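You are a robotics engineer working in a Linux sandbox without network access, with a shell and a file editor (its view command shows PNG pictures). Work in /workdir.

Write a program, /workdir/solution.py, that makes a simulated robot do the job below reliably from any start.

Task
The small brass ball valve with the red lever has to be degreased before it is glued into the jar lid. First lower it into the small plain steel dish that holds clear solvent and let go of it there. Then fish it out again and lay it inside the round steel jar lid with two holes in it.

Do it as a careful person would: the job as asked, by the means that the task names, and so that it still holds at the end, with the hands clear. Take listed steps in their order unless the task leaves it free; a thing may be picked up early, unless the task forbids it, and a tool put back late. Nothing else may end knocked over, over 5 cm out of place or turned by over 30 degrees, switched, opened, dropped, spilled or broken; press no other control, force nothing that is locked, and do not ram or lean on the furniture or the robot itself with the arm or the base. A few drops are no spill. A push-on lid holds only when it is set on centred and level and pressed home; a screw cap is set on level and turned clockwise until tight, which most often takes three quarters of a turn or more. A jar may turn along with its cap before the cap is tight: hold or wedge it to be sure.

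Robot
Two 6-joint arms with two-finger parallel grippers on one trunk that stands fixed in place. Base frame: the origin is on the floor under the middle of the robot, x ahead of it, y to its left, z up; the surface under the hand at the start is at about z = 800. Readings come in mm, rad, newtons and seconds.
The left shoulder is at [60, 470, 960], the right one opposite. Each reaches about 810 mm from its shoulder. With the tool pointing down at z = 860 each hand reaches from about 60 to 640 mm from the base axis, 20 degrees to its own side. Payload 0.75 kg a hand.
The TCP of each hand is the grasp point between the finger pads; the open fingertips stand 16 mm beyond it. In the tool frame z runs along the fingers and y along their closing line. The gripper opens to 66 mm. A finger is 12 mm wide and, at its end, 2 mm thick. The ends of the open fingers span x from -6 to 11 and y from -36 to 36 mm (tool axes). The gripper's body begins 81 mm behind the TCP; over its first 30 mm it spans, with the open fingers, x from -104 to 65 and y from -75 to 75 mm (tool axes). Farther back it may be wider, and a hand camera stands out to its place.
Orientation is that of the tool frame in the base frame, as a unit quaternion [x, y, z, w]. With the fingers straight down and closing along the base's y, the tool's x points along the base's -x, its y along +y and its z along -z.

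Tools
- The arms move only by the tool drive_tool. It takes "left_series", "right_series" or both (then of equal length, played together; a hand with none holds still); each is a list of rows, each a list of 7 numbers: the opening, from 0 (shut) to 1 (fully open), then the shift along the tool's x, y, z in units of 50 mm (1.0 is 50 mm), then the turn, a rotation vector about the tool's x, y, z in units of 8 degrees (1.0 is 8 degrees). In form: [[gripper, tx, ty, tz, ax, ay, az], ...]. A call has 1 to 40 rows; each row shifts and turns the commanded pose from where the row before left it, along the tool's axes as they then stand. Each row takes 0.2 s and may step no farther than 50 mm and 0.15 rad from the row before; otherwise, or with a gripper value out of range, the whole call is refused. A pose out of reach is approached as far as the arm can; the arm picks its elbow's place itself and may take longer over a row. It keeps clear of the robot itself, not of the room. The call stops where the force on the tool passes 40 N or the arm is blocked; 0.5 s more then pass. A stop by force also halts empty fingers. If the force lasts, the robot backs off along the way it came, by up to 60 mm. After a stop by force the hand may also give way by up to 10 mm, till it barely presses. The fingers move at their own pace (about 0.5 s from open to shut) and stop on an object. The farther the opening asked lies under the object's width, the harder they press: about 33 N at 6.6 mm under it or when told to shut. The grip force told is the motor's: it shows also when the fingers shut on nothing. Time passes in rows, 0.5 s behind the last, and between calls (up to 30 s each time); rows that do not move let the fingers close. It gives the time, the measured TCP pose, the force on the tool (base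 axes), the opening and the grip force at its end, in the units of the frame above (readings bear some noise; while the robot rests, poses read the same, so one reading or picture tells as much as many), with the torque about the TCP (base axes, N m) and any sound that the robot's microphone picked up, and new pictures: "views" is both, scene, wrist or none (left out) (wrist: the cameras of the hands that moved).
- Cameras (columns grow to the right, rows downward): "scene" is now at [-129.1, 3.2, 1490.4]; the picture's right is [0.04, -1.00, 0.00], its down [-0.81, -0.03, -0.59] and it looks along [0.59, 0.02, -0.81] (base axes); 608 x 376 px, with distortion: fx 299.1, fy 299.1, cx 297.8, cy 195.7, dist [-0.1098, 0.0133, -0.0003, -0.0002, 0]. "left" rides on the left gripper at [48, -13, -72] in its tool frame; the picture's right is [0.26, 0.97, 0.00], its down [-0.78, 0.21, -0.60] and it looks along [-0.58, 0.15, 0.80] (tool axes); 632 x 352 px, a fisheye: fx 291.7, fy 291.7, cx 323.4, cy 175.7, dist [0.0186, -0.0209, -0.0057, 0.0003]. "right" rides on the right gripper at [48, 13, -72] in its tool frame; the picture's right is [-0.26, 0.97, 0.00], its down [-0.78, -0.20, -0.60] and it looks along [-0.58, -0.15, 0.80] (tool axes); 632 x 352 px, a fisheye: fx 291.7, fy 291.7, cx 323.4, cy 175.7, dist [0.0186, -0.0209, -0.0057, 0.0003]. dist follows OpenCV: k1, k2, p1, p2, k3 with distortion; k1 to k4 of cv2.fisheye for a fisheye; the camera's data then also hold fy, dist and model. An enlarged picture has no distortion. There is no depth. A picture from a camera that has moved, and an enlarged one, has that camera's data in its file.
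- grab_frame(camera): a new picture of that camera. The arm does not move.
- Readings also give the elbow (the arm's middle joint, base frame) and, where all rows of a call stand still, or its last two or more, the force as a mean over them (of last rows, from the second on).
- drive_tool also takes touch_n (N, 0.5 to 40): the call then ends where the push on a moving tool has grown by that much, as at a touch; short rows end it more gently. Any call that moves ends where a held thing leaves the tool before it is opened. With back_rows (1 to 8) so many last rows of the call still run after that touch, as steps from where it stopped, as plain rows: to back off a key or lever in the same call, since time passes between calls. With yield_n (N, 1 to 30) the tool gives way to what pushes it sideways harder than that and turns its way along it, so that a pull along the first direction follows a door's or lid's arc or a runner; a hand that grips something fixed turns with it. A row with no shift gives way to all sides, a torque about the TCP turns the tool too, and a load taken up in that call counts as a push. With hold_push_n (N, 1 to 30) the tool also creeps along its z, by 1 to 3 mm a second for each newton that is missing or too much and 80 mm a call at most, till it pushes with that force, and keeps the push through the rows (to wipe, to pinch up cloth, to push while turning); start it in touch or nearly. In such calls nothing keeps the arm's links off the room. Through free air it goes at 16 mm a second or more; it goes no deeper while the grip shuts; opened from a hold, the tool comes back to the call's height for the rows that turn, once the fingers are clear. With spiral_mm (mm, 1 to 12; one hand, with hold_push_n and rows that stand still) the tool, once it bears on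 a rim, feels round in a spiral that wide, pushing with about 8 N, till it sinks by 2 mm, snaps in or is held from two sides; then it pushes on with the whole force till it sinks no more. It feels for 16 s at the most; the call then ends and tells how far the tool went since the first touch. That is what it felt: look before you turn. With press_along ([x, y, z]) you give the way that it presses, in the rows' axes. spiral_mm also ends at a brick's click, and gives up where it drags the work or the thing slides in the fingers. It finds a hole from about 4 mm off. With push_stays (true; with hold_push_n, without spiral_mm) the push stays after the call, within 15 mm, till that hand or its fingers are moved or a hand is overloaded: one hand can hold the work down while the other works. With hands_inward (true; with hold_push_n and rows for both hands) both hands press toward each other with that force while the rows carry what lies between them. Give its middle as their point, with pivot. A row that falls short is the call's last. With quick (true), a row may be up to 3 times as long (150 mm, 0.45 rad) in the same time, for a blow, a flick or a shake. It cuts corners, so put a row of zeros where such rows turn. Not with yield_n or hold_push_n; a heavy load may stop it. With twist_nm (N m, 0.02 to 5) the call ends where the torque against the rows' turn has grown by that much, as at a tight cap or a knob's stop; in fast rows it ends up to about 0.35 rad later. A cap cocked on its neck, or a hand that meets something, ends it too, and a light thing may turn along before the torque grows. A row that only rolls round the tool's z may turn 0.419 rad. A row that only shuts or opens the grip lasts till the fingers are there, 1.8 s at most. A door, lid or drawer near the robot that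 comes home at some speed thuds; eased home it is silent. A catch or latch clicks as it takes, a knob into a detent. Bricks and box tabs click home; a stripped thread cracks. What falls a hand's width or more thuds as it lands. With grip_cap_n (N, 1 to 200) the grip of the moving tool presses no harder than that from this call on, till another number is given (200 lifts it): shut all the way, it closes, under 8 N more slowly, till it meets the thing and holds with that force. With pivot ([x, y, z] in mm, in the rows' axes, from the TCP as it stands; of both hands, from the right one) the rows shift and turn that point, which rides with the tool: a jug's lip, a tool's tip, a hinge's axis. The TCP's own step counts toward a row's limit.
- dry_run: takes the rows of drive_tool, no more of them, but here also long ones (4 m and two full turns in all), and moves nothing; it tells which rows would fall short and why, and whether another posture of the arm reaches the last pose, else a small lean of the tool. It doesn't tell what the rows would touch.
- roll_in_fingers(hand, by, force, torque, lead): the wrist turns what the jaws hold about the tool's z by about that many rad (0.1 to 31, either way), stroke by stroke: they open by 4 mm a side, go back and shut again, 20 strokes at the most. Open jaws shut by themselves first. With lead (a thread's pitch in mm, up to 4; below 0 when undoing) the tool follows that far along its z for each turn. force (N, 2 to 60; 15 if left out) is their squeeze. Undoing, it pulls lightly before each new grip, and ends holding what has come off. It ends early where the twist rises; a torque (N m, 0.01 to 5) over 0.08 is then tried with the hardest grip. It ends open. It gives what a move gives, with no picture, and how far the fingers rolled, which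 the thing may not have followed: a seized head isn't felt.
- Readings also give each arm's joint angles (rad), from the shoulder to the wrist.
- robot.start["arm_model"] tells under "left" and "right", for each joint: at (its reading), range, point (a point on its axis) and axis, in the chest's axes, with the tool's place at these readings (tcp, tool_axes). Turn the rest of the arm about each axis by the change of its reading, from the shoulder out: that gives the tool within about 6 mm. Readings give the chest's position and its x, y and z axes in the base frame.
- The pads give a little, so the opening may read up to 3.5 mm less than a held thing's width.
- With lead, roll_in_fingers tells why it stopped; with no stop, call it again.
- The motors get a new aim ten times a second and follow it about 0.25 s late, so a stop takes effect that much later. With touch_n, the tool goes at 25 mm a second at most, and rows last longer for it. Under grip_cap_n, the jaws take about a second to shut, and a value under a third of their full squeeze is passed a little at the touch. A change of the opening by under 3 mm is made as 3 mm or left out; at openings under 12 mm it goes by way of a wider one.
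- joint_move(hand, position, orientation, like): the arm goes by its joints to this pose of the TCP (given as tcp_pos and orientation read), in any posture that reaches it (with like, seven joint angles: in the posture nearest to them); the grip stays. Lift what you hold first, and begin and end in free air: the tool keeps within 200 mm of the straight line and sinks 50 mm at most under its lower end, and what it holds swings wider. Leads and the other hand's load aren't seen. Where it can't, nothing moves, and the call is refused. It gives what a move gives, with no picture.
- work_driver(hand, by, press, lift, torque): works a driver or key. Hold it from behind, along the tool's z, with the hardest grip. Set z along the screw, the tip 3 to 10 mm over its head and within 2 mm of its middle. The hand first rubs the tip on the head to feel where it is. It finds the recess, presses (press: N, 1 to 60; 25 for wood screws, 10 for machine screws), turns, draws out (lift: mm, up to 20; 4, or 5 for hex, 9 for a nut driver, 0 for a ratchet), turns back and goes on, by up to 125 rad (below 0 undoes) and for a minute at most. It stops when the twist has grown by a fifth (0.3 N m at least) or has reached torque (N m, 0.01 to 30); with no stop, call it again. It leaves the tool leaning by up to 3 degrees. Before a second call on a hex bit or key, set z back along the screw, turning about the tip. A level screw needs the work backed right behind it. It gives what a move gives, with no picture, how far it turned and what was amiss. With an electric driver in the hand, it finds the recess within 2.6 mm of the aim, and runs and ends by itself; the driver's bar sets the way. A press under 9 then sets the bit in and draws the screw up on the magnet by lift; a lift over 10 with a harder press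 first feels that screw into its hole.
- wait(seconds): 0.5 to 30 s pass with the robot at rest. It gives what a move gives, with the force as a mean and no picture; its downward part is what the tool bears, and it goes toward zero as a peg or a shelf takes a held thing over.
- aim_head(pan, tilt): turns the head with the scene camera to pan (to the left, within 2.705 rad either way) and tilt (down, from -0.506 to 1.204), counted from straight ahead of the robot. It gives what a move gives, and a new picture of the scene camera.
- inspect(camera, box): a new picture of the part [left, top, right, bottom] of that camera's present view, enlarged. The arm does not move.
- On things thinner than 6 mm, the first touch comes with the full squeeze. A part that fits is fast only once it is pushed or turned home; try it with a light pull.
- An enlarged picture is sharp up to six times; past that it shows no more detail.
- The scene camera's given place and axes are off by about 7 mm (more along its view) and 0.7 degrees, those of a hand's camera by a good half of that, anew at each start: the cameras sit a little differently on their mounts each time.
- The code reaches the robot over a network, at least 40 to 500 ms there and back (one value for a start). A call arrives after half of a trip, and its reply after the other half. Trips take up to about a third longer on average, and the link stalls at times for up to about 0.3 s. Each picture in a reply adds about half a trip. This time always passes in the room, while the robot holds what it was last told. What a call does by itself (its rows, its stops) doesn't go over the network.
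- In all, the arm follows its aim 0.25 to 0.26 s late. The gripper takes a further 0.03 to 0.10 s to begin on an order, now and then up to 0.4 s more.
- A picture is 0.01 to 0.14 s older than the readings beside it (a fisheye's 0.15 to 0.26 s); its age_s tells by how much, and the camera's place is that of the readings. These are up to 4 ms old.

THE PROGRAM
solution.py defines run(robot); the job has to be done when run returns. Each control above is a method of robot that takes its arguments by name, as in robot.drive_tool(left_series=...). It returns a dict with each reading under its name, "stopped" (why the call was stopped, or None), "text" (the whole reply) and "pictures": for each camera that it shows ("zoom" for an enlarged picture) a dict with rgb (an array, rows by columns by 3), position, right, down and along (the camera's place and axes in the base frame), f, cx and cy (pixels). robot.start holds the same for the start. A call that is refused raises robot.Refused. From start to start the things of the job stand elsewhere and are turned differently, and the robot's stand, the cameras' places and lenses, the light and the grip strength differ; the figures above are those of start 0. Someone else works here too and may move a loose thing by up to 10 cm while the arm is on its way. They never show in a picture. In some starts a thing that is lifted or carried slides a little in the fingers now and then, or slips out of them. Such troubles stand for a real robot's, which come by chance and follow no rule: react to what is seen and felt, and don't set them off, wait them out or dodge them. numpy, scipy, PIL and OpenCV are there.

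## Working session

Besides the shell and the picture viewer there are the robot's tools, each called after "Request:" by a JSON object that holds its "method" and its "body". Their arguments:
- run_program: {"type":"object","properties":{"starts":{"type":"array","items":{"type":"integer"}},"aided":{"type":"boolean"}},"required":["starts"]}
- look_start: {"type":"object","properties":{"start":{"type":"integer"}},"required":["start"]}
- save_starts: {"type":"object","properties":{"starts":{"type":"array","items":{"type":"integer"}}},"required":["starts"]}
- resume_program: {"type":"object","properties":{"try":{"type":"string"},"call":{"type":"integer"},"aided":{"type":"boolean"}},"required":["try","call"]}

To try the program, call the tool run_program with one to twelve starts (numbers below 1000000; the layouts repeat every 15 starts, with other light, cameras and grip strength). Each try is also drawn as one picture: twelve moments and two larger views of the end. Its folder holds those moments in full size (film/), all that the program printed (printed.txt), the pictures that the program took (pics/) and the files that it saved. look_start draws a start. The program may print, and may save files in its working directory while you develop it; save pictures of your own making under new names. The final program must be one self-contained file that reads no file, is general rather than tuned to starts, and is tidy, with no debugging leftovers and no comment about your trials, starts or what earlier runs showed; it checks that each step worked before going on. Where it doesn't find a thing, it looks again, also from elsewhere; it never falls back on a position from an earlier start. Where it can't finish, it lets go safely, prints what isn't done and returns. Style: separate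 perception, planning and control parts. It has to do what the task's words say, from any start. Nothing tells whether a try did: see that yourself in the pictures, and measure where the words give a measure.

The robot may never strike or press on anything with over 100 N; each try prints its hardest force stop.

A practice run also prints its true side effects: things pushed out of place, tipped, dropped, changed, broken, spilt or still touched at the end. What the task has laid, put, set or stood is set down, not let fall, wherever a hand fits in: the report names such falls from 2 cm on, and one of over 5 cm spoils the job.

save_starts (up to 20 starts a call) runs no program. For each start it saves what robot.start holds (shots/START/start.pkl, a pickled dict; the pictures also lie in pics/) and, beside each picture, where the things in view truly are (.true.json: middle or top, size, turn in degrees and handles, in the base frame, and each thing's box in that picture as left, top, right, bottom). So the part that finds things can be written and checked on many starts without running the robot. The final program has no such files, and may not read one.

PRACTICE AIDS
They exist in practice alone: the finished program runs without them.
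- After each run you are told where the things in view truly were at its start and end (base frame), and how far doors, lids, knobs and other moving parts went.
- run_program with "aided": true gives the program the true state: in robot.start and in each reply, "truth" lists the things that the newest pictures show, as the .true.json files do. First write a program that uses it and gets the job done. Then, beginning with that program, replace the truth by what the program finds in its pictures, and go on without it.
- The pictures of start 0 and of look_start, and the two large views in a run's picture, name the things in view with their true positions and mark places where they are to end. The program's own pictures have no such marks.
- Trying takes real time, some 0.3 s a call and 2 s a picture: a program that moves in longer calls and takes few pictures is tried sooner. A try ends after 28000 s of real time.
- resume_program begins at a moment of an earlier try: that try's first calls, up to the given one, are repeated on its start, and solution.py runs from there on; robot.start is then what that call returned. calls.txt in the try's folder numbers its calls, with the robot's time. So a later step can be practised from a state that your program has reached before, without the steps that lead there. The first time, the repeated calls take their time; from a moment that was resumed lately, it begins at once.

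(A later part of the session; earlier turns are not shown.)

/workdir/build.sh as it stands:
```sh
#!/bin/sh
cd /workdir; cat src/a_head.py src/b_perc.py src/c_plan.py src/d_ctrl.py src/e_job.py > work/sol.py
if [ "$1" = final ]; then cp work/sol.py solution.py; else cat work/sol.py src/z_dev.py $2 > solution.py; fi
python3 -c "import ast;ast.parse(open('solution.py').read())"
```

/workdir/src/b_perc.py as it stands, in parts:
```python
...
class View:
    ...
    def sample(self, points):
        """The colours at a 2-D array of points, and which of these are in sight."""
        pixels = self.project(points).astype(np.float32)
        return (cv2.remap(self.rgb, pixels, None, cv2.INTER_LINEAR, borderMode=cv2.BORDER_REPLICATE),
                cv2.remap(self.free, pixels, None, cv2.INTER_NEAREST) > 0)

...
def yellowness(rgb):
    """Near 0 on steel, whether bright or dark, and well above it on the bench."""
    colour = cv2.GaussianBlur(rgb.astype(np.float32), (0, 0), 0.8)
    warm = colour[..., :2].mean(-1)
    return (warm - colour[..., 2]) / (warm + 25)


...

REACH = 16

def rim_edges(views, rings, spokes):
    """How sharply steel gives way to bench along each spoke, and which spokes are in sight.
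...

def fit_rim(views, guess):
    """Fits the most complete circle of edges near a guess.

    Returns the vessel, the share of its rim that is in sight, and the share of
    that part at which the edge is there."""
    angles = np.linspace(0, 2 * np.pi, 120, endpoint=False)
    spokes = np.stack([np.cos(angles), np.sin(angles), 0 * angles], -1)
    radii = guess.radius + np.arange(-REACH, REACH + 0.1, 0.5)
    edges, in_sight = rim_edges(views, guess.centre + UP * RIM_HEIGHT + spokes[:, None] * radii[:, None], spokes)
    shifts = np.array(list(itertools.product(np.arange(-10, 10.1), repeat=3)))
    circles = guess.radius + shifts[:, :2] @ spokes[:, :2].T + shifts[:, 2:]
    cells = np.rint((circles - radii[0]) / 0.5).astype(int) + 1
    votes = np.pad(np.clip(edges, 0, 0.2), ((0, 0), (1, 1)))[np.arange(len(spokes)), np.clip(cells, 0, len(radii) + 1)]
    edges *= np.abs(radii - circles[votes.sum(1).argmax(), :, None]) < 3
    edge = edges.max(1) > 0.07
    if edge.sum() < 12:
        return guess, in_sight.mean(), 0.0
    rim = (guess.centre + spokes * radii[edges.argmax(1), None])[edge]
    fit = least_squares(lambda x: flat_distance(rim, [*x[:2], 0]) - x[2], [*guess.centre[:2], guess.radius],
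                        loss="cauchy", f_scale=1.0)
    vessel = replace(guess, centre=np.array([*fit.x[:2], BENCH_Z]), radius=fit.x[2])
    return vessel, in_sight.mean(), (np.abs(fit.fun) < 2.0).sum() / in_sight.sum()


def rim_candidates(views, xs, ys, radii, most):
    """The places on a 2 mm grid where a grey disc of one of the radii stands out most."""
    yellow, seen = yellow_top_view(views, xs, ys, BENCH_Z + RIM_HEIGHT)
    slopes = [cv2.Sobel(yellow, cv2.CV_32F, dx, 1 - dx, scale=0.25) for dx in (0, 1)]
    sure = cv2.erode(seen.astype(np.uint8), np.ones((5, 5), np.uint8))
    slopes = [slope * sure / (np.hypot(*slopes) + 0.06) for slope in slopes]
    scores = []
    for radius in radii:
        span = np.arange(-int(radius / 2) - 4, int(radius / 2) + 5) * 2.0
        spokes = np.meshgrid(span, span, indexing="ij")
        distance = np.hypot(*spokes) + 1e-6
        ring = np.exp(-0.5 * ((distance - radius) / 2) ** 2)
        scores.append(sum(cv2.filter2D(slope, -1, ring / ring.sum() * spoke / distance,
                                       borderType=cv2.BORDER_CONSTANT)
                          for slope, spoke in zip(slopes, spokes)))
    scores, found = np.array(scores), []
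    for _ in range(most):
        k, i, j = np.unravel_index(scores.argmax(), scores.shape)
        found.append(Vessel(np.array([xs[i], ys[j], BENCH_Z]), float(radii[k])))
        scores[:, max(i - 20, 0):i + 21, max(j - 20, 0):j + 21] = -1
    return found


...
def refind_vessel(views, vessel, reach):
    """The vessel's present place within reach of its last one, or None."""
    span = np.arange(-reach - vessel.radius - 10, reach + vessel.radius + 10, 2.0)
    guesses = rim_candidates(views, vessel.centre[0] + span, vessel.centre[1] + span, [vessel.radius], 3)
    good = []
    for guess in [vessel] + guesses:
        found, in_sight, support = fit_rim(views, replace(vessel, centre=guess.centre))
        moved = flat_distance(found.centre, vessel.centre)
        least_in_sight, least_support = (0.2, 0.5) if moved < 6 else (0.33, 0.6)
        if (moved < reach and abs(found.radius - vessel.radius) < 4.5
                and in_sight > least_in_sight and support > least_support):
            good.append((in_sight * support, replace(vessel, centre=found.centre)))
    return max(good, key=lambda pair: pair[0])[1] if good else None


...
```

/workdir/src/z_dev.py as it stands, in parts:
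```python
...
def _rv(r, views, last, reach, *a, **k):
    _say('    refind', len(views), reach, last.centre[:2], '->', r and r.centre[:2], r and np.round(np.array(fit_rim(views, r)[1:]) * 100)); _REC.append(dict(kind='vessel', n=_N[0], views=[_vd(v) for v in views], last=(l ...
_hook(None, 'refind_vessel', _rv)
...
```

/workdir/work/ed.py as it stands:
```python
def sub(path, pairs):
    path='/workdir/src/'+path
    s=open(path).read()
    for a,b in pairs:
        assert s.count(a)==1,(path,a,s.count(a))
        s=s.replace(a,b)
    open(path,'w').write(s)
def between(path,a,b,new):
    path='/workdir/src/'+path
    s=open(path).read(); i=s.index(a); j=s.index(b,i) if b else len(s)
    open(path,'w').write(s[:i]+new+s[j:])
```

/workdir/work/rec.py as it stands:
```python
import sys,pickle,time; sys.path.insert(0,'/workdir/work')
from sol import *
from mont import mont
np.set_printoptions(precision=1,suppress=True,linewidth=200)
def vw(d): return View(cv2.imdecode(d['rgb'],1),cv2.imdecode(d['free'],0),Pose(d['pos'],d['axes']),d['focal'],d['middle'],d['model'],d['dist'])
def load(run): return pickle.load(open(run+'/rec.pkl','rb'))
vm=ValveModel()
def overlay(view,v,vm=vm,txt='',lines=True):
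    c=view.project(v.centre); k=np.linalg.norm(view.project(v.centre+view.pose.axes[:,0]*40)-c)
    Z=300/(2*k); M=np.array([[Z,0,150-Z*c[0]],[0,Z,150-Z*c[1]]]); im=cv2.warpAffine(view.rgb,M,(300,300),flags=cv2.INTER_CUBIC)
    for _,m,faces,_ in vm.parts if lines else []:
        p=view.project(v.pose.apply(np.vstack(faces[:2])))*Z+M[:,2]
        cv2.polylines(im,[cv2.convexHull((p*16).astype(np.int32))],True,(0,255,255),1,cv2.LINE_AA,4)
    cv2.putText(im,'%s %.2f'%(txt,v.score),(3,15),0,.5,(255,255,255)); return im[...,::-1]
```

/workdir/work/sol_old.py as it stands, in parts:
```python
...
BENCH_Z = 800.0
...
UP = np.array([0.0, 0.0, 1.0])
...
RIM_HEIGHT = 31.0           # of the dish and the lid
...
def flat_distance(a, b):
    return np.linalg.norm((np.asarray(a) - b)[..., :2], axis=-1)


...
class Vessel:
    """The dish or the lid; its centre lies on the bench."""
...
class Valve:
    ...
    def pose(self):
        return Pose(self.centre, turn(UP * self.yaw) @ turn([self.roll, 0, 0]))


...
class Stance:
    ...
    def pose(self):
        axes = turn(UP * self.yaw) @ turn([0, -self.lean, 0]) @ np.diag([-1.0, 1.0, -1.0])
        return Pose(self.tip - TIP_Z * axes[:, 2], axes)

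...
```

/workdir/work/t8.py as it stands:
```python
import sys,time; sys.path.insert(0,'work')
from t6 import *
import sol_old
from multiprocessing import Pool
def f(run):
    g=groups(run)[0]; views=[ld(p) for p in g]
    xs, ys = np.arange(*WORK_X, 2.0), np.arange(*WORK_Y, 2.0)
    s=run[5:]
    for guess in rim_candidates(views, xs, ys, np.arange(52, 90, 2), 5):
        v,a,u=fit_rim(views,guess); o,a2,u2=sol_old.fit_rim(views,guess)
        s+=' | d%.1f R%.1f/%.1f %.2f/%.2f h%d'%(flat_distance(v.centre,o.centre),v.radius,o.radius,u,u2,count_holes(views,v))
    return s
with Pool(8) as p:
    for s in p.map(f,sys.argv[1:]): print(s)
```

```bash
cd /workdir && python3 - <<'E'
import sys; sys.path.insert(0,'work')
from ed import *
between('b_perc.py','REACH = 16','def rim_candidates(','''def rim_edges(views, points, spokes):
    """How sharply steel gives way to bench at points along the spokes, and which are in sight.

    Where the outer wall faces the camera it may mirror something dark instead."""
    edges, in_sight = np.zeros(points.shape[:2]), np.zeros(points.shape[:2], bool)
    outward_step = np.repeat([[-0.25, 0, 0.25]], [4, 1, 4], 1)
    for view in views:
        rgb, seen = view.sample(points)
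        yellower = cv2.filter2D(yellowness(rgb), -1, outward_step)
        darker = -cv2.filter2D(np.log(rgb.mean(-1) + 20), -1, outward_step)
        facing = ((view.pose.pos - points) * spokes[:, None]).sum(-1) > 0
        fresh = (cv2.erode(seen.astype(np.uint8), np.ones((1, 21), np.uint8)) > 0) & ~in_sight
        edges[fresh] = np.maximum(yellower, 0.15 * darker * facing)[fresh]
        in_sight |= fresh
    return edges, in_sight


def fit_rim(views, guess, size_slack):
    """Fits the most complete circle of edges near a guess.

    Returns the vessel, the share of its rim that is in sight, and the share of
    that part at which the edge is there."""
    angles = np.linspace(0, 2 * np.pi, 120, endpoint=False)
    spokes = np.stack([np.cos(angles), np.sin(angles), 0 * angles], -1)
    radii = guess.radius + np.arange(-28, 28.1, 0.5)
    edges, in_sight = rim_edges(views, guess.centre + UP * RIM_HEIGHT + spokes[:, None] * radii[:, None], spokes)
    shifts = np.array(list(itertools.product(range(-12, 13), range(-12, 13), range(-size_slack, size_slack + 1))))
    circles = np.searchsorted(radii, guess.radius + shifts[:, :2] @ spokes[:, :2].T + shifts[:, 2:])
    each = np.arange(len(spokes))
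    best = circles[np.clip(edges, 0, 0.2)[each, circles].sum(1).argmax()]
    in_sight = in_sight[each, best]
    edges *= np.abs(radii - radii[best, None]) < 3
    edge = in_sight & (edges.max(1) > 0.07)
    if edge.sum() < 12:
        return guess, in_sight.mean(), 0.0
    rim = (guess.centre + spokes * radii[edges.argmax(1), None])[edge]
    fit = least_squares(lambda x: flat_distance(rim, [*x[:2], 0]) - x[2], [*guess.centre[:2], guess.radius],
                        loss="cauchy", f_scale=1.0)
    vessel = replace(guess, centre=np.array([*fit.x[:2], BENCH_Z]), radius=fit.x[2])
    return vessel, in_sight.mean(), (np.abs(fit.fun) < 2.0).sum() / in_sight.sum()


''')
sub('b_perc.py',[('fit_rim(views, guess)\n        if in_sight < 0.6','fit_rim(views, guess, 9)\n        if in_sight < 0.6'),
('fit_rim(views, replace(vessel, centre=guess.centre))','fit_rim(views, replace(vessel, centre=guess.centre), 3)')])
sub('z_dev.py',[('fit_rim(views, r)','fit_rim(views, r, 3)')])
E
./build.sh; sed -i 's/v,a,u=fit_rim(views,guess)/v,a,u=fit_rim(views,guess,9)/; s/Pool(8)/Pool(2)/' work/t8.py; time python3 work/t8.py runs/012_* runs/011_* | cut -c1-150
cat > work/t9.py <<'E'
import sys; sys.path.insert(0,'work')
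from rec import *
import sol_old
for run in sys.argv[1:]:
    s=run[5:]
    for r in load(run):
        if r['kind']!='vessel': continue
        views=[vw(d) for d in r['views']]; v=Vessel(r['last'][0],r['last'][1])
        n=refind_vessel(views,v,125)
        s+=' | '+('None' if n is None else '%.1f %d/%d'%(flat_distance(n.centre,r['res']) if r['res'] is not None else -1,*(100*np.array(fit_rim(views,n,3)[1:]))))
    print(s)
E
python3 work/t9.py runs/012_*
```

```text
012_start14 | d0.0 R67.3/67.3 1.00/1.00 h0 | d0.1 R77.3/77.3 0.96/0.90 h2 | d2.2 R76.6/75.5 0.33/0.30 h0 | d0.1 R72.5/72.6 0.28/0.27 h0 | d11.5 R52.5/
012_start15 | d0.0 R66.2/66.2 1.00/1.00 h0 | d0.1 R76.5/76.6 0.97/0.91 h2 | d11.3 R75.9/67.8 0.41/0.30 h0 | d0.3 R70.1/70.1 0.27/0.26 h0 | d2.3 R65.4/
012_start16 | d0.0 R66.6/66.6 1.00/1.00 h0 | d0.0 R77.2/77.2 0.91/0.90 h2 | d3.6 R69.6/69.6 0.32/0.26 h0 | d11.0 R65.1/57.2 0.28/0.22 h0 | d3.3 R53.5/
012_start17 | d0.0 R67.9/67.9 1.00/1.00 h0 | d0.0 R78.1/78.2 0.93/0.88 h2 | d1.5 R76.8/75.9 0.34/0.32 h0 | d0.1 R72.6/72.7 0.28/0.28 h0 | d13.1 R51.3/
012_start18 | d0.0 R65.2/65.2 1.00/1.00 h0 | d0.0 R75.1/75.1 0.96/0.90 h2 | d0.3 R74.5/74.4 0.39/0.32 h0 | d0.1 R68.9/69.0 0.28/0.28 h0 | d11.2 R51.0/
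012_start19 | d0.0 R64.3/64.4 1.00/1.00 h0 | d0.0 R74.9/74.9 0.79/0.78 h2 | d10.2 R75.7/72.6 0.39/0.28 h0 | d0.0 R69.4/69.4 0.28/0.28 h0 | d1.2 R64.3/
012_start20 | d0.0 R65.6/65.6 1.00/1.00 h0 | d0.1 R76.1/76.2 0.96/0.89 h2 | d12.5 R78.0/68.8 0.41/0.27 h0 | d0.2 R71.0/71.0 0.28/0.26 h0 | d4.4 R66.4/
012_start21 | d0.0 R65.8/65.8 1.00/1.00 h0 | d9.5 R75.6/82.8 0.93/0.52 h2 | d2.2 R75.8/74.5 0.38/0.38 h0 | d0.0 R70.5/70.6 0.28/0.28 h0 | d0.1 R50.6/5
012_start22 | d0.0 R68.7/68.7 1.00/1.00 h0 | d0.0 R78.4/78.4 0.93/0.89 h2 | d5.3 R70.8/71.1 0.33/0.25 h0 | d9.3 R73.4/66.5 0.28/0.25 h0 | d10.0 R47.1/
012_start23 | d0.0 R65.4/65.4 1.00/1.00 h0 | d0.0 R76.0/76.0 0.87/0.82 h2 | d1.2 R75.8/74.9 0.42/0.31 h0 | d0.3 R70.2/70.1 0.28/0.28 h0 | d10.9 R51.5/
012_start24 | d0.0 R67.0/67.0 1.00/1.00 h0 | d0.0 R78.0/78.1 0.93/0.91 h2 | d11.0 R79.6/71.5 0.36/0.24 h0 | d0.2 R72.9/72.9 0.28/0.28 h0 | d4.6 R67.8/
012_start25 | d0.0 R66.2/66.2 1.00/1.00 h0 | d0.1 R76.9/77.0 0.93/0.89 h2 | d0.6 R77.7/77.6 0.35/0.30 h0 | d0.3 R72.3/72.4 0.27/0.27 h0 | d12.3 R53.3/
011_start10 | d0.0 R66.5/66.5 1.00/1.00 h0 | d0.2 R76.5/76.6 0.94/0.90 h2 | d1.7 R75.9/74.8 0.40/0.33 h0 | d0.1 R71.2/71.2 0.28/0.28 h0 | d11.9 R51.2/
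011_start11 | d0.0 R66.2/66.2 1.00/1.00 h0 | d0.1 R75.9/76.0 0.94/0.88 h2 | d0.2 R74.2/74.2 0.33/0.33 h0 | d0.1 R69.6/69.7 0.28/0.27 h0 | d10.0 R49.9/
011_start12 | d0.0 R66.4/66.4 0.93/0.93 h0 | d0.1 R76.2/76.2 0.84/0.78 h2 | d2.2 R75.1/76.3 0.37/0.30 h0 | d0.1 R70.8/70.8 0.28/0.27 h0 | d12.7 R51.6/
011_start13 | d0.0 R65.7/65.7 1.00/1.00 h0 | d0.1 R75.8/75.9 0.93/0.89 h2 | d2.8 R67.6/67.5 0.30/0.27 h0 | d9.6 R69.9/62.7 0.29/0.23 h1 | d2.9 R52.5/5
011_start14 | d0.0 R67.3/67.3 1.00/1.00 h0 | d0.1 R77.3/77.3 0.95/0.90 h2 | d2.2 R76.6/75.5 0.33/0.30 h0 | d0.1 R72.5/72.6 0.28/0.27 h0 | d11.7 R52.9/
011_start3 | d0.0 R66.3/66.3 1.00/1.00 h0 | d0.0 R76.4/76.5 0.95/0.89 h2 | d2.0 R75.3/75.0 0.42/0.31 h0 | d0.1 R70.8/70.8 0.28/0.28 h0 | d12.8 R49.0/6
011_start4 | d0.0 R66.8/66.8 1.00/1.00 h0 | d0.0 R75.9/76.0 0.83/0.77 h2 | d0.5 R74.1/73.9 0.35/0.34 h0 | d0.2 R70.3/70.4 0.27/0.28 h0 | d14.1 R48.5/6
011_start5 | d0.0 R66.3/66.3 1.00/1.00 h0 | d0.1 R76.5/76.6 0.92/0.87 h2 | d1.6 R76.1/75.9 0.37/0.35 h0 | d0.1 R71.4/71.5 0.31/0.29 h0 | d16.0 R49.1/6
011_start6 | d0.0 R65.6/65.6 1.00/1.00 h0 | d0.1 R75.4/75.5 0.92/0.89 h2 | d1.3 R74.8/74.1 0.37/0.32 h0 | d0.0 R70.4/70.4 0.29/0.28 h0 | d15.8 R48.9/6
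011_start7 | d0.0 R67.1/67.1 0.98/0.98 h0 | d0.0 R77.2/77.2 0.95/0.93 h2 | d3.3 R69.6/69.5 0.29/0.25 h0 | d9.7 R71.9/64.6 0.30/0.24 h0 | d4.5 R55.0/53
011_start8 | d0.0 R65.4/65.4 1.00/1.00 h0 | d0.0 R75.6/75.6 0.90/0.85 h2 | d0.5 R74.9/75.1 0.38/0.32 h0 | d0.1 R69.2/69.3 0.27/0.26 h0 | d11.4 R49.1/5
011_start9 | d0.0 R64.9/64.9 1.00/1.00 h0 | d0.0 R74.9/74.9 0.97/0.90 h2 | d1.8 R74.7/75.6 0.41/0.31 h0 | d0.1 R69.1/69.2 0.27/0.26 h0 | d9.7 R50.6/57
012_start14 | 0.1 35/100 | 0.1 41/100 | 0.0 50/100 | 0.0 48/100 | 0.0 45/100 | 0.0 40/100 | 0.2 32/100 | 0.0 35/100 | 0.0 45/100 | 0.1 100/100 | 0.1 100/89
012_start15 | 0.0 58/98 | 2.6 51/100 | 0.0 62/100 | 0.0 50/100 | 0.2 46/96 | 0.0 42/100 | 0.9 36/93 | 0.0 36/100 | 0.0 46/91 | 0.0 100/100 | 0.2 100/95
012_start16 | 0.1 58/100 | 0.6 56/80 | 0.1 65/100 | 0.0 65/100 | 0.1 58/100 | 0.1 55/96 | 0.0 49/94 | 0.1 53/79 | 0.0 57/81 | 0.0 100/100 | 0.0 100/90
012_start17 | 0.1 40/100 | 0.2 41/100 | 0.0 51/100 | 0.0 50/95 | 0.2 45/100 | 0.1 40/93 | 0.1 32/92 | 0.1 38/89 | 0.1 45/98 | 0.0 100/100 | 0.0 100/90
012_start18 | 0.1 39/100 | 0.1 37/100 | 0.0 54/100 | 0.0 50/100 | 0.0 43/100 | 0.0 40/100 | 0.0 27/100 | 0.2 33/100 | 0.1 43/100 | 0.0 100/100 | 0.0 100/94
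012_start19 | 0.2 50/100 | 0.2 45/100 | 0.0 60/100 | 0.0 59/100 | 0.0 53/100 | 0.1 50/96 | 0.5 40/95 | 0.0 43/94 | 0.1 50/91 | 0.0 100/100 | 0.0 100/82
012_start20 | 0.0 57/100 | 2.1 57/98 | 0.0 64/100 | 0.1 60/100 | 0.0 50/100 | 0.0 45/100 | 0.2 37/91 | 0.0 42/98 | 0.0 50/93 | 0.0 100/100 | 0.1 100/94
012_start21
012_start22 | 0.0 53/100 | 0.7 49/89 | 0.1 60/100 | 0.0 60/100 | 0.1 52/100 | 0.2 46/58 | 0.1 50/96 | 0.5 49/74 | 0.1 57/89 | 0.0 100/100 | 0.0 100/91
012_start23 | 0.1 42/100 | 0.1 46/100 | 0.0 54/100 | 0.0 55/100 | 0.0 49/100 | 0.0 46/100 | 0.2 35/90 | 0.1 40/100 | 0.1 50/100 | 0.0 100/100 | 0.0 100/85
012_start24 | 0.1 50/100 | 0.1 49/100 | 0.0 60/98 | 0.0 51/100 | 0.0 47/100 | 0.1 46/100 | 0.2 36/100 | 0.0 39/97 | 0.0 48/96 | 0.0 100/100 | 0.0 100/93
012_start25 | 0.0 40/100 | 0.0 42/100 | 0.0 50/100 | 0.0 50/100 | 0.0 46/100 | 0.0 42/100 | 0.2 30/100 | 0.0 36/100 | 0.0 46/100 | 0.0 100/100 | 0.1 100/94
real	0m14.466s
user	0m28.048s
sys	0m0.402s
```

```bash
cd /workdir && cat runs/012_start22/dev.txt | cut -c1-190; cat work/looks.py
```

```text
== survey
  #1 t=3 l 13 tip [ 296.7  519.8 1082.6] yaw -0 lean 0 gap 65.9 lag [ 3.2 -0.1  2.4] F [ 5. -1.  7.] grip 0.1 
  #2 t=7 r 18 tip [ 297.  -520.4 1080.6] yaw -0 lean -0 gap 65.9 lag [2.8 0.7 4.4] F [ -8.   2. -11.] grip 0.1 
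    vessels {'dish': (array([345.4, 163. ]), 68.7), 'lid': (array([ 345.2, -178.4]), 78.4)}
    find_valve 12 [653.3  92.5 808.5] yaw 0 roll 6 score 0.65
  #16 t=19 l 17 tip [428.4 236.2 933. ] yaw -16 lean 5 gap 65.9 lag [ 2.6 -2.5 -3. ] F [-12.   8.  -2.] grip 0.1 
    vessels {'dish': (array([327.5, 150.8]), 67.2), 'lid': (array([ 331., -187.]), 77.7)}
    find_valve 12 [626.8  80.6 808.5] yaw 0 roll 3 score 0.66
    mount [ 44.5 -14.2 -71.8]
  #18 t=26 l 5 tip [473.1 206.7 900.8] yaw -16 lean 6 gap 65.9 lag [ 0.2  0.1 -0.8] F [-15.  11.  -2.] grip 0.0 
    mount [ 44.2 -14.3 -71.8]
    correct [-2.7 11.6  1.8] [ 2.8 -1.  -1.5] tip [470.7 219.  902.6] yaw -18 lean 6 gap 65.9
== pick
    plan_grasp [630.3  75.2 805.9] yaw -8 lean 45 gap 46.9 w 26.9
  #20 t=30 l 10 tip [560.8  86.8 876.7] yaw -8 lean 44 gap 46.9 lag [ 0.  -1.8 -0.9] F [-14.  14.   2.] grip 0.0 
  #21 t=32 l 7 tip [586.4  81.3 849. ] yaw -8 lean 44 gap 46.9 lag [ 2.2 -0.2 -1.2] F [-15.  14.   4.] grip 0.0 
    correct [-1.5  2.5  1. ] [ 2.6 -1.8 -1.3] tip [587.8  72.3 848.4] yaw -8 lean 45 gap 46.9
    find_valve 1 [626.7  80.8 808.5] yaw 0 roll 3 score 0.62
    plan_grasp [630.2  75.5 805.8] yaw -8 lean 43 gap 46.9 w 26.9
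  #22 t=37 l 7 tip [615.1  76.8 822.3] yaw -8 lean 43 gap 46.9 lag [ 1.   0.7 -1.3] F [-19.  17.   3.] grip 0.0 
    correct [-1.3  3.5  0. ] [ 2.7 -1.5 -1.4] tip [615.3  77.8 821.3] yaw -8 lean 43 gap 46.9
    find_valve 1 [627.1  81.  808.5] yaw 0 roll 3 score 0.57
    plan_grasp [630.6  75.6 805.8] yaw -8 lean 43 gap 46.9 w 26.9
  #23 t=44 l 7 tip [629.8  75.3 807.4] yaw -8 lean 43 gap 46.9 lag [ 0.7  1.2 -1.9] F [-21.  19.   4.] grip 0.0 
  #24 t=45 l 2 tip [630.   75.3 805.5] yaw -8 lean 43 gap 46.9 lag [ 0.5  1.3 -1.6] F [-22.  19.   4.] grip 0.0 
    correct [-0.9  3.3 -0.2] [ 2.8 -1.5 -1.2] tip [630.4  75.  805.2] yaw -8 lean 42 gap 46.9
    find_valve 1 [627.4  80.6 808.5] yaw -2 roll 0 score 0.59
  #26 t=52 l 7 tip [631.3  74.8 805.3] yaw -8 lean 43 gap 25.3 lag [-0.4  1.5 -1.7] F [-8.  8.  4.] grip 32.8 
  #27 t=53 l 4 tip [631.8  74.8 805.5] yaw -8 lean 43 gap 25.3 lag [ 1.8 -0.7 15.3] F [ 11. -11.  -5.] grip 33.5 
  #28 t=54 l 4 tip [631.5  75.2 807.9] yaw -8 lean 43 gap 25.3 lag [ 4.4 -3.1 30.1] F [ 15. -15.  -9.] grip 32.6 
  #29 t=56 l 4 tip [633.6  72.9 826.1] yaw -8 lean 44 gap 25.3 lag [ 4.4 -2.6 29.4] F [ 18. -16.  -8.] grip 32.9 
  #30 t=57 l 5 tip [616.2  78.6 850.4] yaw -8 lean 44 gap 25.3 lag [-0.1 -3.7 27.1] F [ 22. -19.  -6.] grip 33.3 
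== set_down dish
    plan_release [326.3 151.8 811. ] yaw -8 lean 37 gap 42.9
  #31 t=62 l 21 tip [278.4 159.4 868.3] yaw -8 lean 37 gap 25.3 lag [-0.6 -0.6  7.7] F [  6. -13.  -8.] grip 32.4 
  #32 t=64 l 6 tip [295.4 158.7 855.1] yaw -8 lean 37 gap 25.3 lag [ 0.4 -2.6 -3.1] F [-4.  8.  4.] grip 32.9 
    correct [-3.9  2.6  2.9] [ 1.4 -2.3 -2.4] tip [292.5 157.6 858.5] yaw -9 lean 38 gap 25.3
    refind 1 125 [327.5 150.8] -> [329.7 149.9] [ 50. 100.]
    plan_release [328.5 151.  811. ] yaw -8 lean 37 gap 42.9
  #33 t=66 l 8 tip [320.6 154.8 822.4] yaw -8 lean 37 gap 25.3 lag [ 0.5 -2.8 -1.3] F [-6. 10.  5.] grip 33.2 
    correct [-3.7  2.4  2. ] [ 1.5 -2.1 -2.5] tip [320.8 154.6 821.4] yaw -8 lean 37 gap 25.3
    refind 1 125 [329.7 149.9] -> [332.3 150.2] [47. 91.]
    plan_release [331.1 151.3 811. ] yaw -8 lean 37 gap 42.9
  #34 t=68 l 5 tip [330.6 151.2 813.3] yaw -8 lean 37 gap 25.3 lag [ 0.4 -2.6 -2.6] F [-7.  9.  5.] grip 32.8 
  #35 t=69 l 2 tip [331.2 151.2 811. ] yaw -8 lean 37 gap 25.3 lag [-0.2 -2.7 -2.7] F [-6.  9.  5.] grip 32.6 
  #36 t=71 l 5 tip [331.2 150.5 811. ] yaw -8 lean 37 gap 43.1 lag [-0.3 -1.9 -2.7] F [-5. 10.  4.] grip 0.1 
  #37 t=72 l 3 tip [333.3 149.7 812.1] yaw -8 lean 37 gap 43.1 lag [-0.8 -4.2  6.4] F [-0. -3. -6.] grip 0.0 
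  #38 t=74 l 3 tip [334.5 147.5 818.9] yaw -8 lean 38 gap 43.1 lag [-0.5 -5.1 10. ] F [  2.  -3. -11.] grip 0.1 
  #39 t=75 l 5 tip [315.2 146.9 851. ] yaw -8 lean 38 gap 43.1 lag [-2.6 -0.4  7.1] F [  8. -11.  -8.] grip 0.1 
    correct [-3.7  2.5  2.6] [ 1.6 -2.2 -2.4] tip [315.3 147.1 851.7] yaw -8 lean 38 gap 43.1
    refind 1 125 [332.3 150.2] -> [330.1 150.5] [ 57. 100.]
    find_valve 1 [329.7 154.9 811.5] yaw -8 roll 6 score 0.68
== pick
    plan_grasp [332.2 149.5 808.2] yaw -8 lean 35 gap 47.0 w 27.0
  #42 t=85 l 3 tip [288.1 155.1 868.7] yaw -8 lean 35 gap 47.1 lag [-2.8  1.2  7.3] F [  8. -12.  -5.] grip 0.0 
  #43 t=87 l 7 tip [303.7 155.5 850.9] yaw -8 lean 35 gap 47.1 lag [ 1.1 -2.1 -2.8] F [-7. 10.  4.] grip 0.2 
    correct [-3.5  3.3  2.7] [ 1.6 -2.1 -2.3] tip [303.8 156.2 851. ] yaw -8 lean 35 gap 47.1
    refind 1 125 [330.1 150.5] -> [330.2 150.2] [ 58. 100.]
    find_valve 1 [329.5 154.6 811.5] yaw -11 roll 0 score 0.68
    plan_grasp [331.8 149.2 808.2] yaw -11 lean 35 gap 46.7 w 26.7
  #44 t=92 l 7 tip [322.7 151.8 824.8] yaw -11 lean 35 gap 47.1 lag [ 0.3 -0.9 -3.7] F [-6.  8.  5.] grip 0.1 
    correct [-3.9  3.   1.6] [ 1.6 -2.1 -2.5] tip [322.4 151.5 823.6] yaw -11 lean 35 gap 47.1
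    refind 1 125 [330.2 150.2] -> [332.2 149.7] [ 48. 100.]
    find_valve 1 [329.8 154.5 811.5] yaw -11 roll 0 score 0.66
    plan_grasp [332.1 149.1 808.2] yaw -11 lean 35 gap 46.7 w 26.7
  #45 t=97 l 6 tip [332.4 149.7 809.1] yaw -11 lean 35 gap 47.1 lag [-0.6 -1.3 -3.6] F [-6.  9.  6.] grip 0.0 
    LOCATE FAILED
    LOCATE FAILED
    refind 1 125 [332.2 149.7] -> [332.4 150.1] [44. 57.]
    find_valve 1 [331.6 154.5 811.5] yaw -11 roll 0 score 0.62
  #47 t=103 l 7 tip [333.9 148.9 808.9] yaw -11 lean 35 gap 25.5 lag [-2.1 -0.5 -3.4] F [-3.  9.  4.] grip 32.6 
  #48 t=104 l 3 tip [334.4 148.5 809.4] yaw -11 lean 36 gap 25.3 lag [-0.8 -3.2  6.5] F [ 2. -4. -5.] grip 32.6 
  #49 t=105 l 3 tip [335.3 146.7 815.3] yaw -11 lean 36 gap 25.3 lag [-0.3 -4.4 11. ] F [ 2. -7. -8.] grip 32.6 
  #50 t=107 l 5 tip [316.  148.4 849.6] yaw -11 lean 36 gap 25.3 lag [-3.2 -0.5  9.5] F [  7. -12.  -9.] grip 32.0 
== set_down lid
    plan_release [ 328.6 -185.9  806.8] yaw -71 lean 37 gap 42.7
  #52 t=113 l 17 tip [ 311.  -133.7  875.3] yaw -71 lean 37 gap 25.3 lag [ 0.8 -2.8  0.7] F [-10.  22.   0.] grip 32.0 
  #53 t=115 l 6 tip [ 318.6 -151.2  850.5] yaw -71 lean 37 gap 25.3 lag [-1.  -2.4  1.5] F [-10.  23.   0.] grip 32.1 
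    correct [-5.5  3.8 -4. ] [ 1.8 -2.1 -1.6] tip [ 317.  -150.3  844.9] yaw -70 lean 36 gap 25.3
    refind 1 125 [ 331. -187.] -> [ 330.2 -184.5] [42. 98.]
    plan_release [ 327.7 -183.4  806.8] yaw -71 lean 37 gap 42.7
  #54 t=117 l 7 tip [ 323.9 -170.4  819.3] yaw -71 lean 37 gap 25.3 lag [ 0.4 -2.8  1.6] F [-12.  27.   2.] grip 32.4 
    LOCATE FAILED
    LOCATE FAILED
    refind 1 125 [ 330.2 -184.5] -> [ 331.1 -186.8] [42. 72.]
    plan_release [ 328.6 -185.6  806.8] yaw -71 lean 37 gap 42.7
  #55 t=120 l 6 tip [ 330.6 -185.4  808. ] yaw -71 lean 37 gap 25.3 lag [-1.7 -2.2  1.3] F [-14.  31.   1.] grip 32.6 
  #56 t=121 l 2 tip [ 330.7 -185.5  807.8] yaw -71 lean 37 gap 25.3 lag [-1.8 -2.1  0.3] F [-11.  28.   4.] grip 32.7 
  #57 t=122 l 5 tip [ 329.7 -187.   808.2] yaw -71 lean 37 gap 42.6 lag [-0.9 -0.7 -0.1] F [-7. 13.  2.] grip 0.0 
  #58 t=124 l 4 tip [ 330.5 -188.1  811.5] yaw -71 lean 37 gap 42.6 lag [-0.4 -2.5 14.4] F [  9. -21.  -1.] grip 0.1 
  #59 t=125 l 4 tip [ 330.9 -188.8  813.6] yaw -71 lean 37 gap 42.6 lag [ 0.4 -4.3 30. ] F [ 10. -24.  -6.] grip 0.2 
  #60 t=127 l 6 tip [ 321.1 -161.8  850.5] yaw -71 lean 37 gap 42.6 lag [ 1.1 -2.9 27.6] F [ 12. -28.  -4.] grip 0.0 
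    correct [-5.1  3.5 -4.4] [ 2.  -2.2 -1.4] tip [ 321.6 -162.1  850. ] yaw -71 lean 37 gap 42.6
    refind 1 125 [ 331.1 -186.8] -> [ 330.6 -187.8] [55. 89.]
    find_valve 1 [ 332.8 -179.7  810. ] yaw -69 roll 15 score 0.61
== search_valve
  #62 t=130 l 4 tip [ 323.3 -163.5  862.4] yaw -71 lean 38 gap 42.6 lag [ 0.  -3.  32.4] F [ 1. -2. -8.] grip 0.0 
  #63 t=132 l 5 tip [ 314.9 -144.1  897.3] yaw -71 lean 38 gap 42.6 lag [ 0.8  1.5 25.3] F [ 11. -26.  -2.] grip 0.0 
  #64 t=137 l 26 tip [ 297.9  520.3 1084.8] yaw -0 lean 0 gap 42.6 lag [ 2.1 -0.6  0.2] F [-9. -4. -8.] grip 0.1 
    refind 12 125 [332.4 150.1] -> [327.7 150.2] [100. 100.]
    refind 12 125 [ 330.6 -187.8] -> [ 330.3 -187.5] [100.  88.]
    find_valve 12 [ 332.7 -179.4  810. ] yaw -71 roll 12 score 0.64
== withdraw
from rec import *
run=sys.argv[1]; lo,hi=int(sys.argv[2]),int(sys.argv[3]); outs=[]
for r in load(run):
    if r['kind']=='look' and lo<=r['n']<=hi:
        im=vw(r['views'][0]).rgb[...,::-1].copy(); cv2.putText(im,str(r['n']),(3,18),0,.6,(255,255,255),2); outs.append(im)
mont(outs,3,'work/m.png')
```

Request:
{"method": "run_program", "body": {"starts": [21,26,27,28,29,30,31,32,33,34,35,36]}}

```text
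start 21: the program ran to its end; ended at 142 s after 76 calls; force stops 0; side effects: none; picture: runs/013_start21/film.png
truly, at the start (base frame, mm): 
truly, at the end (base frame, mm): 
truly, parts that move: red valve lever turns from 90 (shut) to 0 (open) degrees: 24.1 at the start, 24.1 to 24.1 on the way, 24.1 at the end
Done: the valve has been in the solvent and lies in the lid.

start 26: the program ran to its end; ended at 177 s after 76 calls; force stops 0; side effects: none; picture: runs/013_start26/film.png
truly, at the start (base frame, mm): brass ball valve middle [677.0, 121.0, 808.0], turned -90.0 degrees; steel solvent dish middle [421.0, 172.0, 816.0], turned 102.0 degrees; steel jar lid middle [349.0, -38.0, 815.0], turned 36.0 degrees
truly, at the end (base frame, mm): 
truly, parts that move: red valve lever turns from 90 (shut) to 0 (open) degrees: 23.9 at the start, 23.9 to 23.9 on the way, 23.9 at the end
Done: the valve has been in the solvent and lies in the lid.

start 27: the program ran to its end; ended at 145 s after 76 calls; force stops 0; side effects: none; picture: runs/013_start27/film.png
truly, at the start (base frame, mm): 
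truly, at the end (base frame, mm): 
truly, parts that move: red valve lever turns from 90 (shut) to 0 (open) degrees: 24 at the start, 23.9 to 24 on the way, 23.9 at the end
Done: the valve has been in the solvent and lies in the lid.

start 28: the program ran to its end; ended at 173 s after 75 calls; force stops 0; side effects: none; picture: runs/013_start28/film.png
truly, at the start (base frame, mm): 
truly, at the end (base frame, mm): 
Done: the valve has been in the solvent and lies in the lid.

start 29: the program ran to its end; ended at 160 s after 76 calls; force stops 0; side effects: none; picture: runs/013_start29/film.png
truly, at the start (base frame, mm): 
truly, at the end (base frame, mm): brass ball valve middle [293.0, -93.0, 810.0], turned -129.0 degrees; steel solvent dish middle [399.0, 340.0, 816.0], turned 123.0 degrees; steel jar lid middle [298.0, -98.0, 815.0], turned -136.0 degrees; brass lock nut middle [445.0, 610.0, 803.0], turned -50.0 degrees; sandpaper scrap middle [478.0, 578.0, 801.0], its own corners [[437.0, 575.0, 800.0], [471.0, 537.0, 805.0], [520.0, 581.0, 802.0], [485.0, 620.0, 802.0]], 100% lying open; blue shop towel middle [605.0, -411.0, 811.0], its own corners [[544.0, -351.0, 803.0], [540.0, -363.0, 808.0], [524.0, -373.0, 810.0], [544.0, -352.0, 818.0]], 29% lying open; hand brush middle [547.0, -743.0, 818.0], turned -86.0 degrees
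truly, parts that move: red valve lever turns from 90 (shut) to 0 (open) degrees: 24 at the start, 24 to 24 on the way, 24 at the end
Done: the valve has been in the solvent and lies in the lid.

start 30: the program ran to its end; ended at 145 s after 74 calls; force stops 0; side effects: none; picture: runs/013_start30/film.png
truly, at the start (base frame, mm): 
truly, at the end (base frame, mm): brass ball valve middle [328.0, 9.0, 810.0], turned -92.0 degrees; steel solvent dish middle [462.0, 304.0, 816.0], turned -178.0 degrees; steel jar lid middle [332.0, 4.0, 815.0], turned -90.0 degrees; brass lock nut middle [496.0, 560.0, 803.0], turned -50.0 degrees; sandpaper scrap middle [529.0, 528.0, 801.0], its own corners [[487.0, 525.0, 800.0], [521.0, 487.0, 805.0], [570.0, 531.0, 802.0], [535.0, 570.0, 802.0]], 100% lying open
Done: the valve has been in the solvent and lies in the lid.

start 31: the program ran to its end; ended at 146 s after 75 calls; force stops 0; side effects: none; picture: runs/013_start31/film.png
truly, at the start (base frame, mm): 
truly, at the end (base frame, mm): 
truly, parts that move: red valve lever turns from 90 (shut) to 0 (open) degrees: 24 at the start, 24 to 24 on the way, 24 at the end
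Done: the valve has been in the solvent and lies in the lid.

start 32: the program ran to its end; ended at 153 s after 79 calls; force stops 0; side effects: none; picture: runs/013_start32/film.png
truly, at the start (base frame, mm): 
truly, at the end (base frame, mm): brass ball valve middle [314.0, -44.0, 810.0], turned -90.0 degrees; steel solvent dish middle [408.0, 220.0, 816.0], turned -109.0 degrees; steel jar lid middle [320.0, -46.0, 815.0], turned -8.0 degrees; brass lock nut middle [446.0, 610.0, 803.0], turned -50.0 degrees; sandpaper scrap middle [479.0, 578.0, 801.0], its own corners [[437.0, 575.0, 800.0], [471.0, 537.0, 805.0], [520.0, 581.0, 802.0], [485.0, 620.0, 802.0]], 100% lying open; blue shop towel middle [605.0, -411.0, 811.0], its own corners [[544.0, -352.0, 803.0], [540.0, -363.0, 808.0], [524.0, -373.0, 810.0], [544.0, -352.0, 818.0]], 29% lying open; hand brush middle [547.0, -743.0, 818.0], turned -86.0 degrees
truly, parts that move: red valve lever turns from 90 (shut) to 0 (open) degrees: 24 at the start, 24 to 24 on the way, 24 at the end
Done: the valve has been in the solvent and lies in the lid.

start 33: the program ran to its end; ended at 144 s after 74 calls; force stops 0; side effects: none; picture: runs/013_start33/film.png
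truly, at the start (base frame, mm): 
truly, at the end (base frame, mm): 
truly, parts that move: red valve lever turns from 90 (shut) to 0 (open) degrees: 23.9 at the start, 23.9 to 23.9 on the way, 23.9 at the end
Done: the valve has been in the solvent and lies in the lid.

start 34: the program ran to its end; ended at 138 s after 74 calls; force stops 0; side effects: none; picture: runs/013_start34/film.png
truly, at the start (base frame, mm): 
truly, at the end (base frame, mm): 
truly, parts that move: red valve lever turns from 90 (shut) to 0 (open) degrees: 24 at the start, 24 to 24 on the way, 24 at the end
Done: the valve has been in the solvent and lies in the lid.

start 35: the program ran to its end; ended at 141 s after 77 calls; force stops 0; side effects: none; picture: runs/013_start35/film.png
truly, at the start (base frame, mm): 
truly, at the end (base frame, mm): brass ball valve middle [346.0, -44.0, 810.0], turned -96.0 degrees; steel solvent dish middle [444.0, 146.0, 816.0], turned 179.0 degrees; steel jar lid middle [350.0, -49.0, 815.0], turned -39.0 degrees; brass lock nut middle [495.0, 560.0, 803.0], turned -50.0 degrees; sandpaper scrap middle [528.0, 528.0, 801.0], its own corners [[487.0, 525.0, 800.0], [521.0, 487.0, 805.0], [570.0, 531.0, 802.0], [535.0, 570.0, 802.0]], 100% lying open
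truly, parts that move: red valve lever turns from 90 (shut) to 0 (open) degrees: 24.1 at the start, 24.1 to 24.1 on the way, 24.1 at the end
Done: the valve has been in the solvent and lies in the lid.

start 36: the program ran to its end; ended at 166 s after 74 calls; force stops 0; side effects: none; picture: runs/013_start36/film.png
truly, at the start (base frame, mm): 
truly, at the end (base frame, mm): 
truly, parts that move: red valve lever turns from 90 (shut) to 0 (open) degrees: 24 at the start, 24 to 24 on the way, 24 at the end
Done: the valve has been in the solvent and lies in the lid.
```

```bash
cd /workdir && python3 work/summ.py runs/013_* | cut -c1-250; grep -h "find_valve 12" runs/013_start26/dev.txt; grep -h "vessels" runs/013_start26/dev.txt; ls runs/013_start26/film
```

```text
013_start21 | survey pick >dish pick >lid Svalve withdraw | mountNone 0 of 2 minscore 0.56 Vnone 0 Rnone 0 locfail 0 Fmax 31 stops 0 moved None ('0', '33') (('0', '33'), ('-38', '15'))
013_start26 | survey pick >dish pick >lid Svalve withdraw | mountNone 0 of 2 minscore 0.52 Vnone 0 Rnone 0 locfail 1 Fmax 30 stops 0 moved None ('-8', '41') (('-8', '37'), ('-4', '15'))
013_start27 | survey pick >dish pick >lid Svalve withdraw | mountNone 0 of 2 minscore 0.56 Vnone 0 Rnone 0 locfail 1 Fmax 32 stops 0 moved None ('-8', '47') (('-8', '39'), ('-47', '19'))
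013_start28 | survey pick >dish pick >lid Svalve withdraw | mountNone 0 of 2 minscore 0.5 Vnone 0 Rnone 0 locfail 0 Fmax 34 stops 0 moved None ('-8', '45') (('-8', '37'), ('0', '15'))
013_start29 | survey pick >dish pick >lid Svalve withdraw | mountNone 0 of 2 minscore 0.53 Vnone 0 Rnone 0 locfail 0 Fmax 31 stops 0 moved None ('0', '25') (('-2', '25'), ('-38', '15'))
013_start30 | survey pick >dish pick >lid Svalve withdraw | mountNone 0 of 2 minscore 0.5 Vnone 0 Rnone 0 locfail 0 Fmax 28 stops 0 moved None ('-12', '47') (('-8', '39'), ('-3', '15'))
013_start31 | survey pick >dish pick >lid Svalve withdraw | mountNone 0 of 2 minscore 0.54 Vnone 0 Rnone 0 locfail 2 Fmax 29 stops 0 moved None ('-8', '43') (('-8', '37'), ('-44', '35'))
013_start32 | survey pick >dish pick >lid Svalve withdraw | mountNone 3 of 5 minscore 0.59 Vnone 0 Rnone 0 locfail 0 Fmax 31 stops 0 moved None ('0', '23') (('0', '25'), ('0', '15'))
013_start33 | survey pick >dish pick >lid Svalve withdraw | mountNone 0 of 2 minscore 0.6 Vnone 0 Rnone 0 locfail 1 Fmax 30 stops 0 moved None ('0', '33') (('0', '35'), ('0', '15'))
013_start34 | survey pick >dish pick >lid Svalve withdraw | mountNone 0 of 2 minscore 0.61 Vnone 0 Rnone 0 locfail 1 Fmax 33 stops 0 moved None ('0', '35') (('-2', '33'), ('-62', '25'))
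013_start35 | survey pick >dish pick >lid Svalve withdraw | mountNone 0 of 2 minscore 0.57 Vnone 0 Rnone 0 locfail 1 Fmax 33 stops 0 moved None ('-8', '45') (('-8', '37'), ('-6', '15'))
013_start36 | survey pick >dish pick >lid Svalve withdraw | mountNone 0 of 2 minscore 0.61 Vnone 0 Rnone 0 locfail 0 Fmax 30 stops 0 moved None ('0', '35') (('0', '33'), ('-30', '15'))
    find_valve 12 [685.7 107.5 808.5] yaw 0 roll 6 score 0.65
    find_valve 12 [671.5 102.3 808.5] yaw 0 roll 6 score 0.64
    find_valve 12 [338.5 -45.3 810. ] yaw -3 roll 21 score 0.67
    vessels {'dish': (array([433.1, 162.8]), 66.0), 'lid': (array([353.7, -45. ]), 75.8)}
    vessels {'dish': (array([422.8, 157.3]), 65.1), 'lid': (array([345.6, -48.9]), 75.3)}
00_0s.png
01_10s.png
02_25s.png
03_46s.png
04_60s.png
05_72s.png
06_85s.png
07_101s.png
08_119s.png
09_145s.png
10_163s.png
11_177s.png
```

View /workdir/runs/013_start28/film.png

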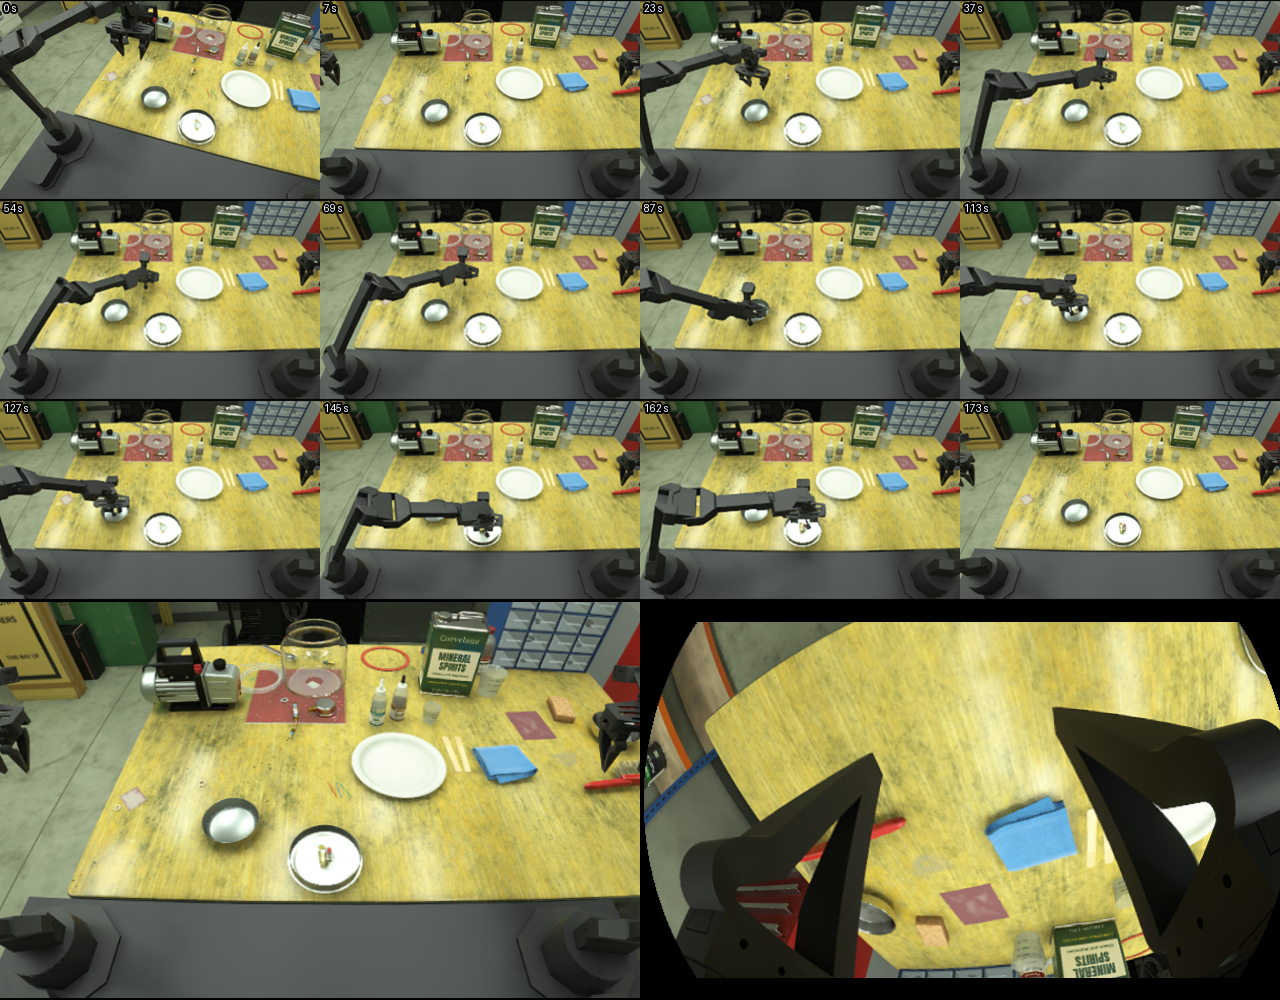

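```bash
cd /workdir && ls shots/6 shots/6/pics; python3 - <<'E'
import json,glob,re,numpy as np
T={}
for k in range(15):
    t={}
    for f in glob.glob(f'shots/{k}/**/*.true.json',recursive=True):
        d=json.load(open(f)); d=d if isinstance(d,list) else d.get('things',d)
        for th in d:
            t[th.get('name')]=th
    T[k]=t
print(list(T[6].keys())); print(T[6].get('brass ball valve'))
for run in sorted(glob.glob('runs/01[123]_*')):
    n=int(run.split('start')[1]); L=open(run+'/dev.txt').read().split('\n')
    ves=[l for l in L if 'vessels' in l]; fv=[l for l in L if 'find_valve' in l and 'None' not in l]
    if len(ves)<2 or not fv: continue
    P=[np.array(x.split(','),float) for x in re.findall(r'array\(\[(.*?)\]',ves[1])]
    if len(P)<2: continue
    V=[np.array(re.search(r'\[(.*?)\]',l).group(1).split(),float)[:2] for l in fv]
    t=T[n%15]
    try: tv,td,tl=[np.array(t[k]['middle'][:2]) for k in('brass ball valve','steel solvent dish','steel jar lid')]
    except KeyError: print(run,'no truth'); continue
    if len(V)<3: continue
    print(run[5:],np.round((V[1]-P[0])-(tv-td)),np.round((P[1]-P[0])-(tl-td)),'valve first look',np.round(V[2]-V[1]))
E
```

```text
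shots/6:
pics
start.pkl

shots/6/pics:
000_left.json
000_left.png
000_right.json
000_right.png
000_scene.json
000_scene.png
[]
None
runs/012_start14 no truth
runs/012_start15 no truth
runs/012_start16 no truth
runs/012_start17 no truth
runs/012_start18 no truth
runs/012_start19 no truth
runs/012_start20 no truth
runs/012_start22 no truth
runs/012_start23 no truth
runs/012_start24 no truth
runs/012_start25 no truth
runs/013_start21 no truth
runs/013_start26 no truth
runs/013_start27 no truth
runs/013_start28 no truth
runs/013_start29 no truth
runs/013_start30 no truth
runs/013_start31 no truth
runs/013_start32 no truth
runs/013_start33 no truth
runs/013_start34 no truth
runs/013_start35 no truth
runs/013_start36 no truth
```

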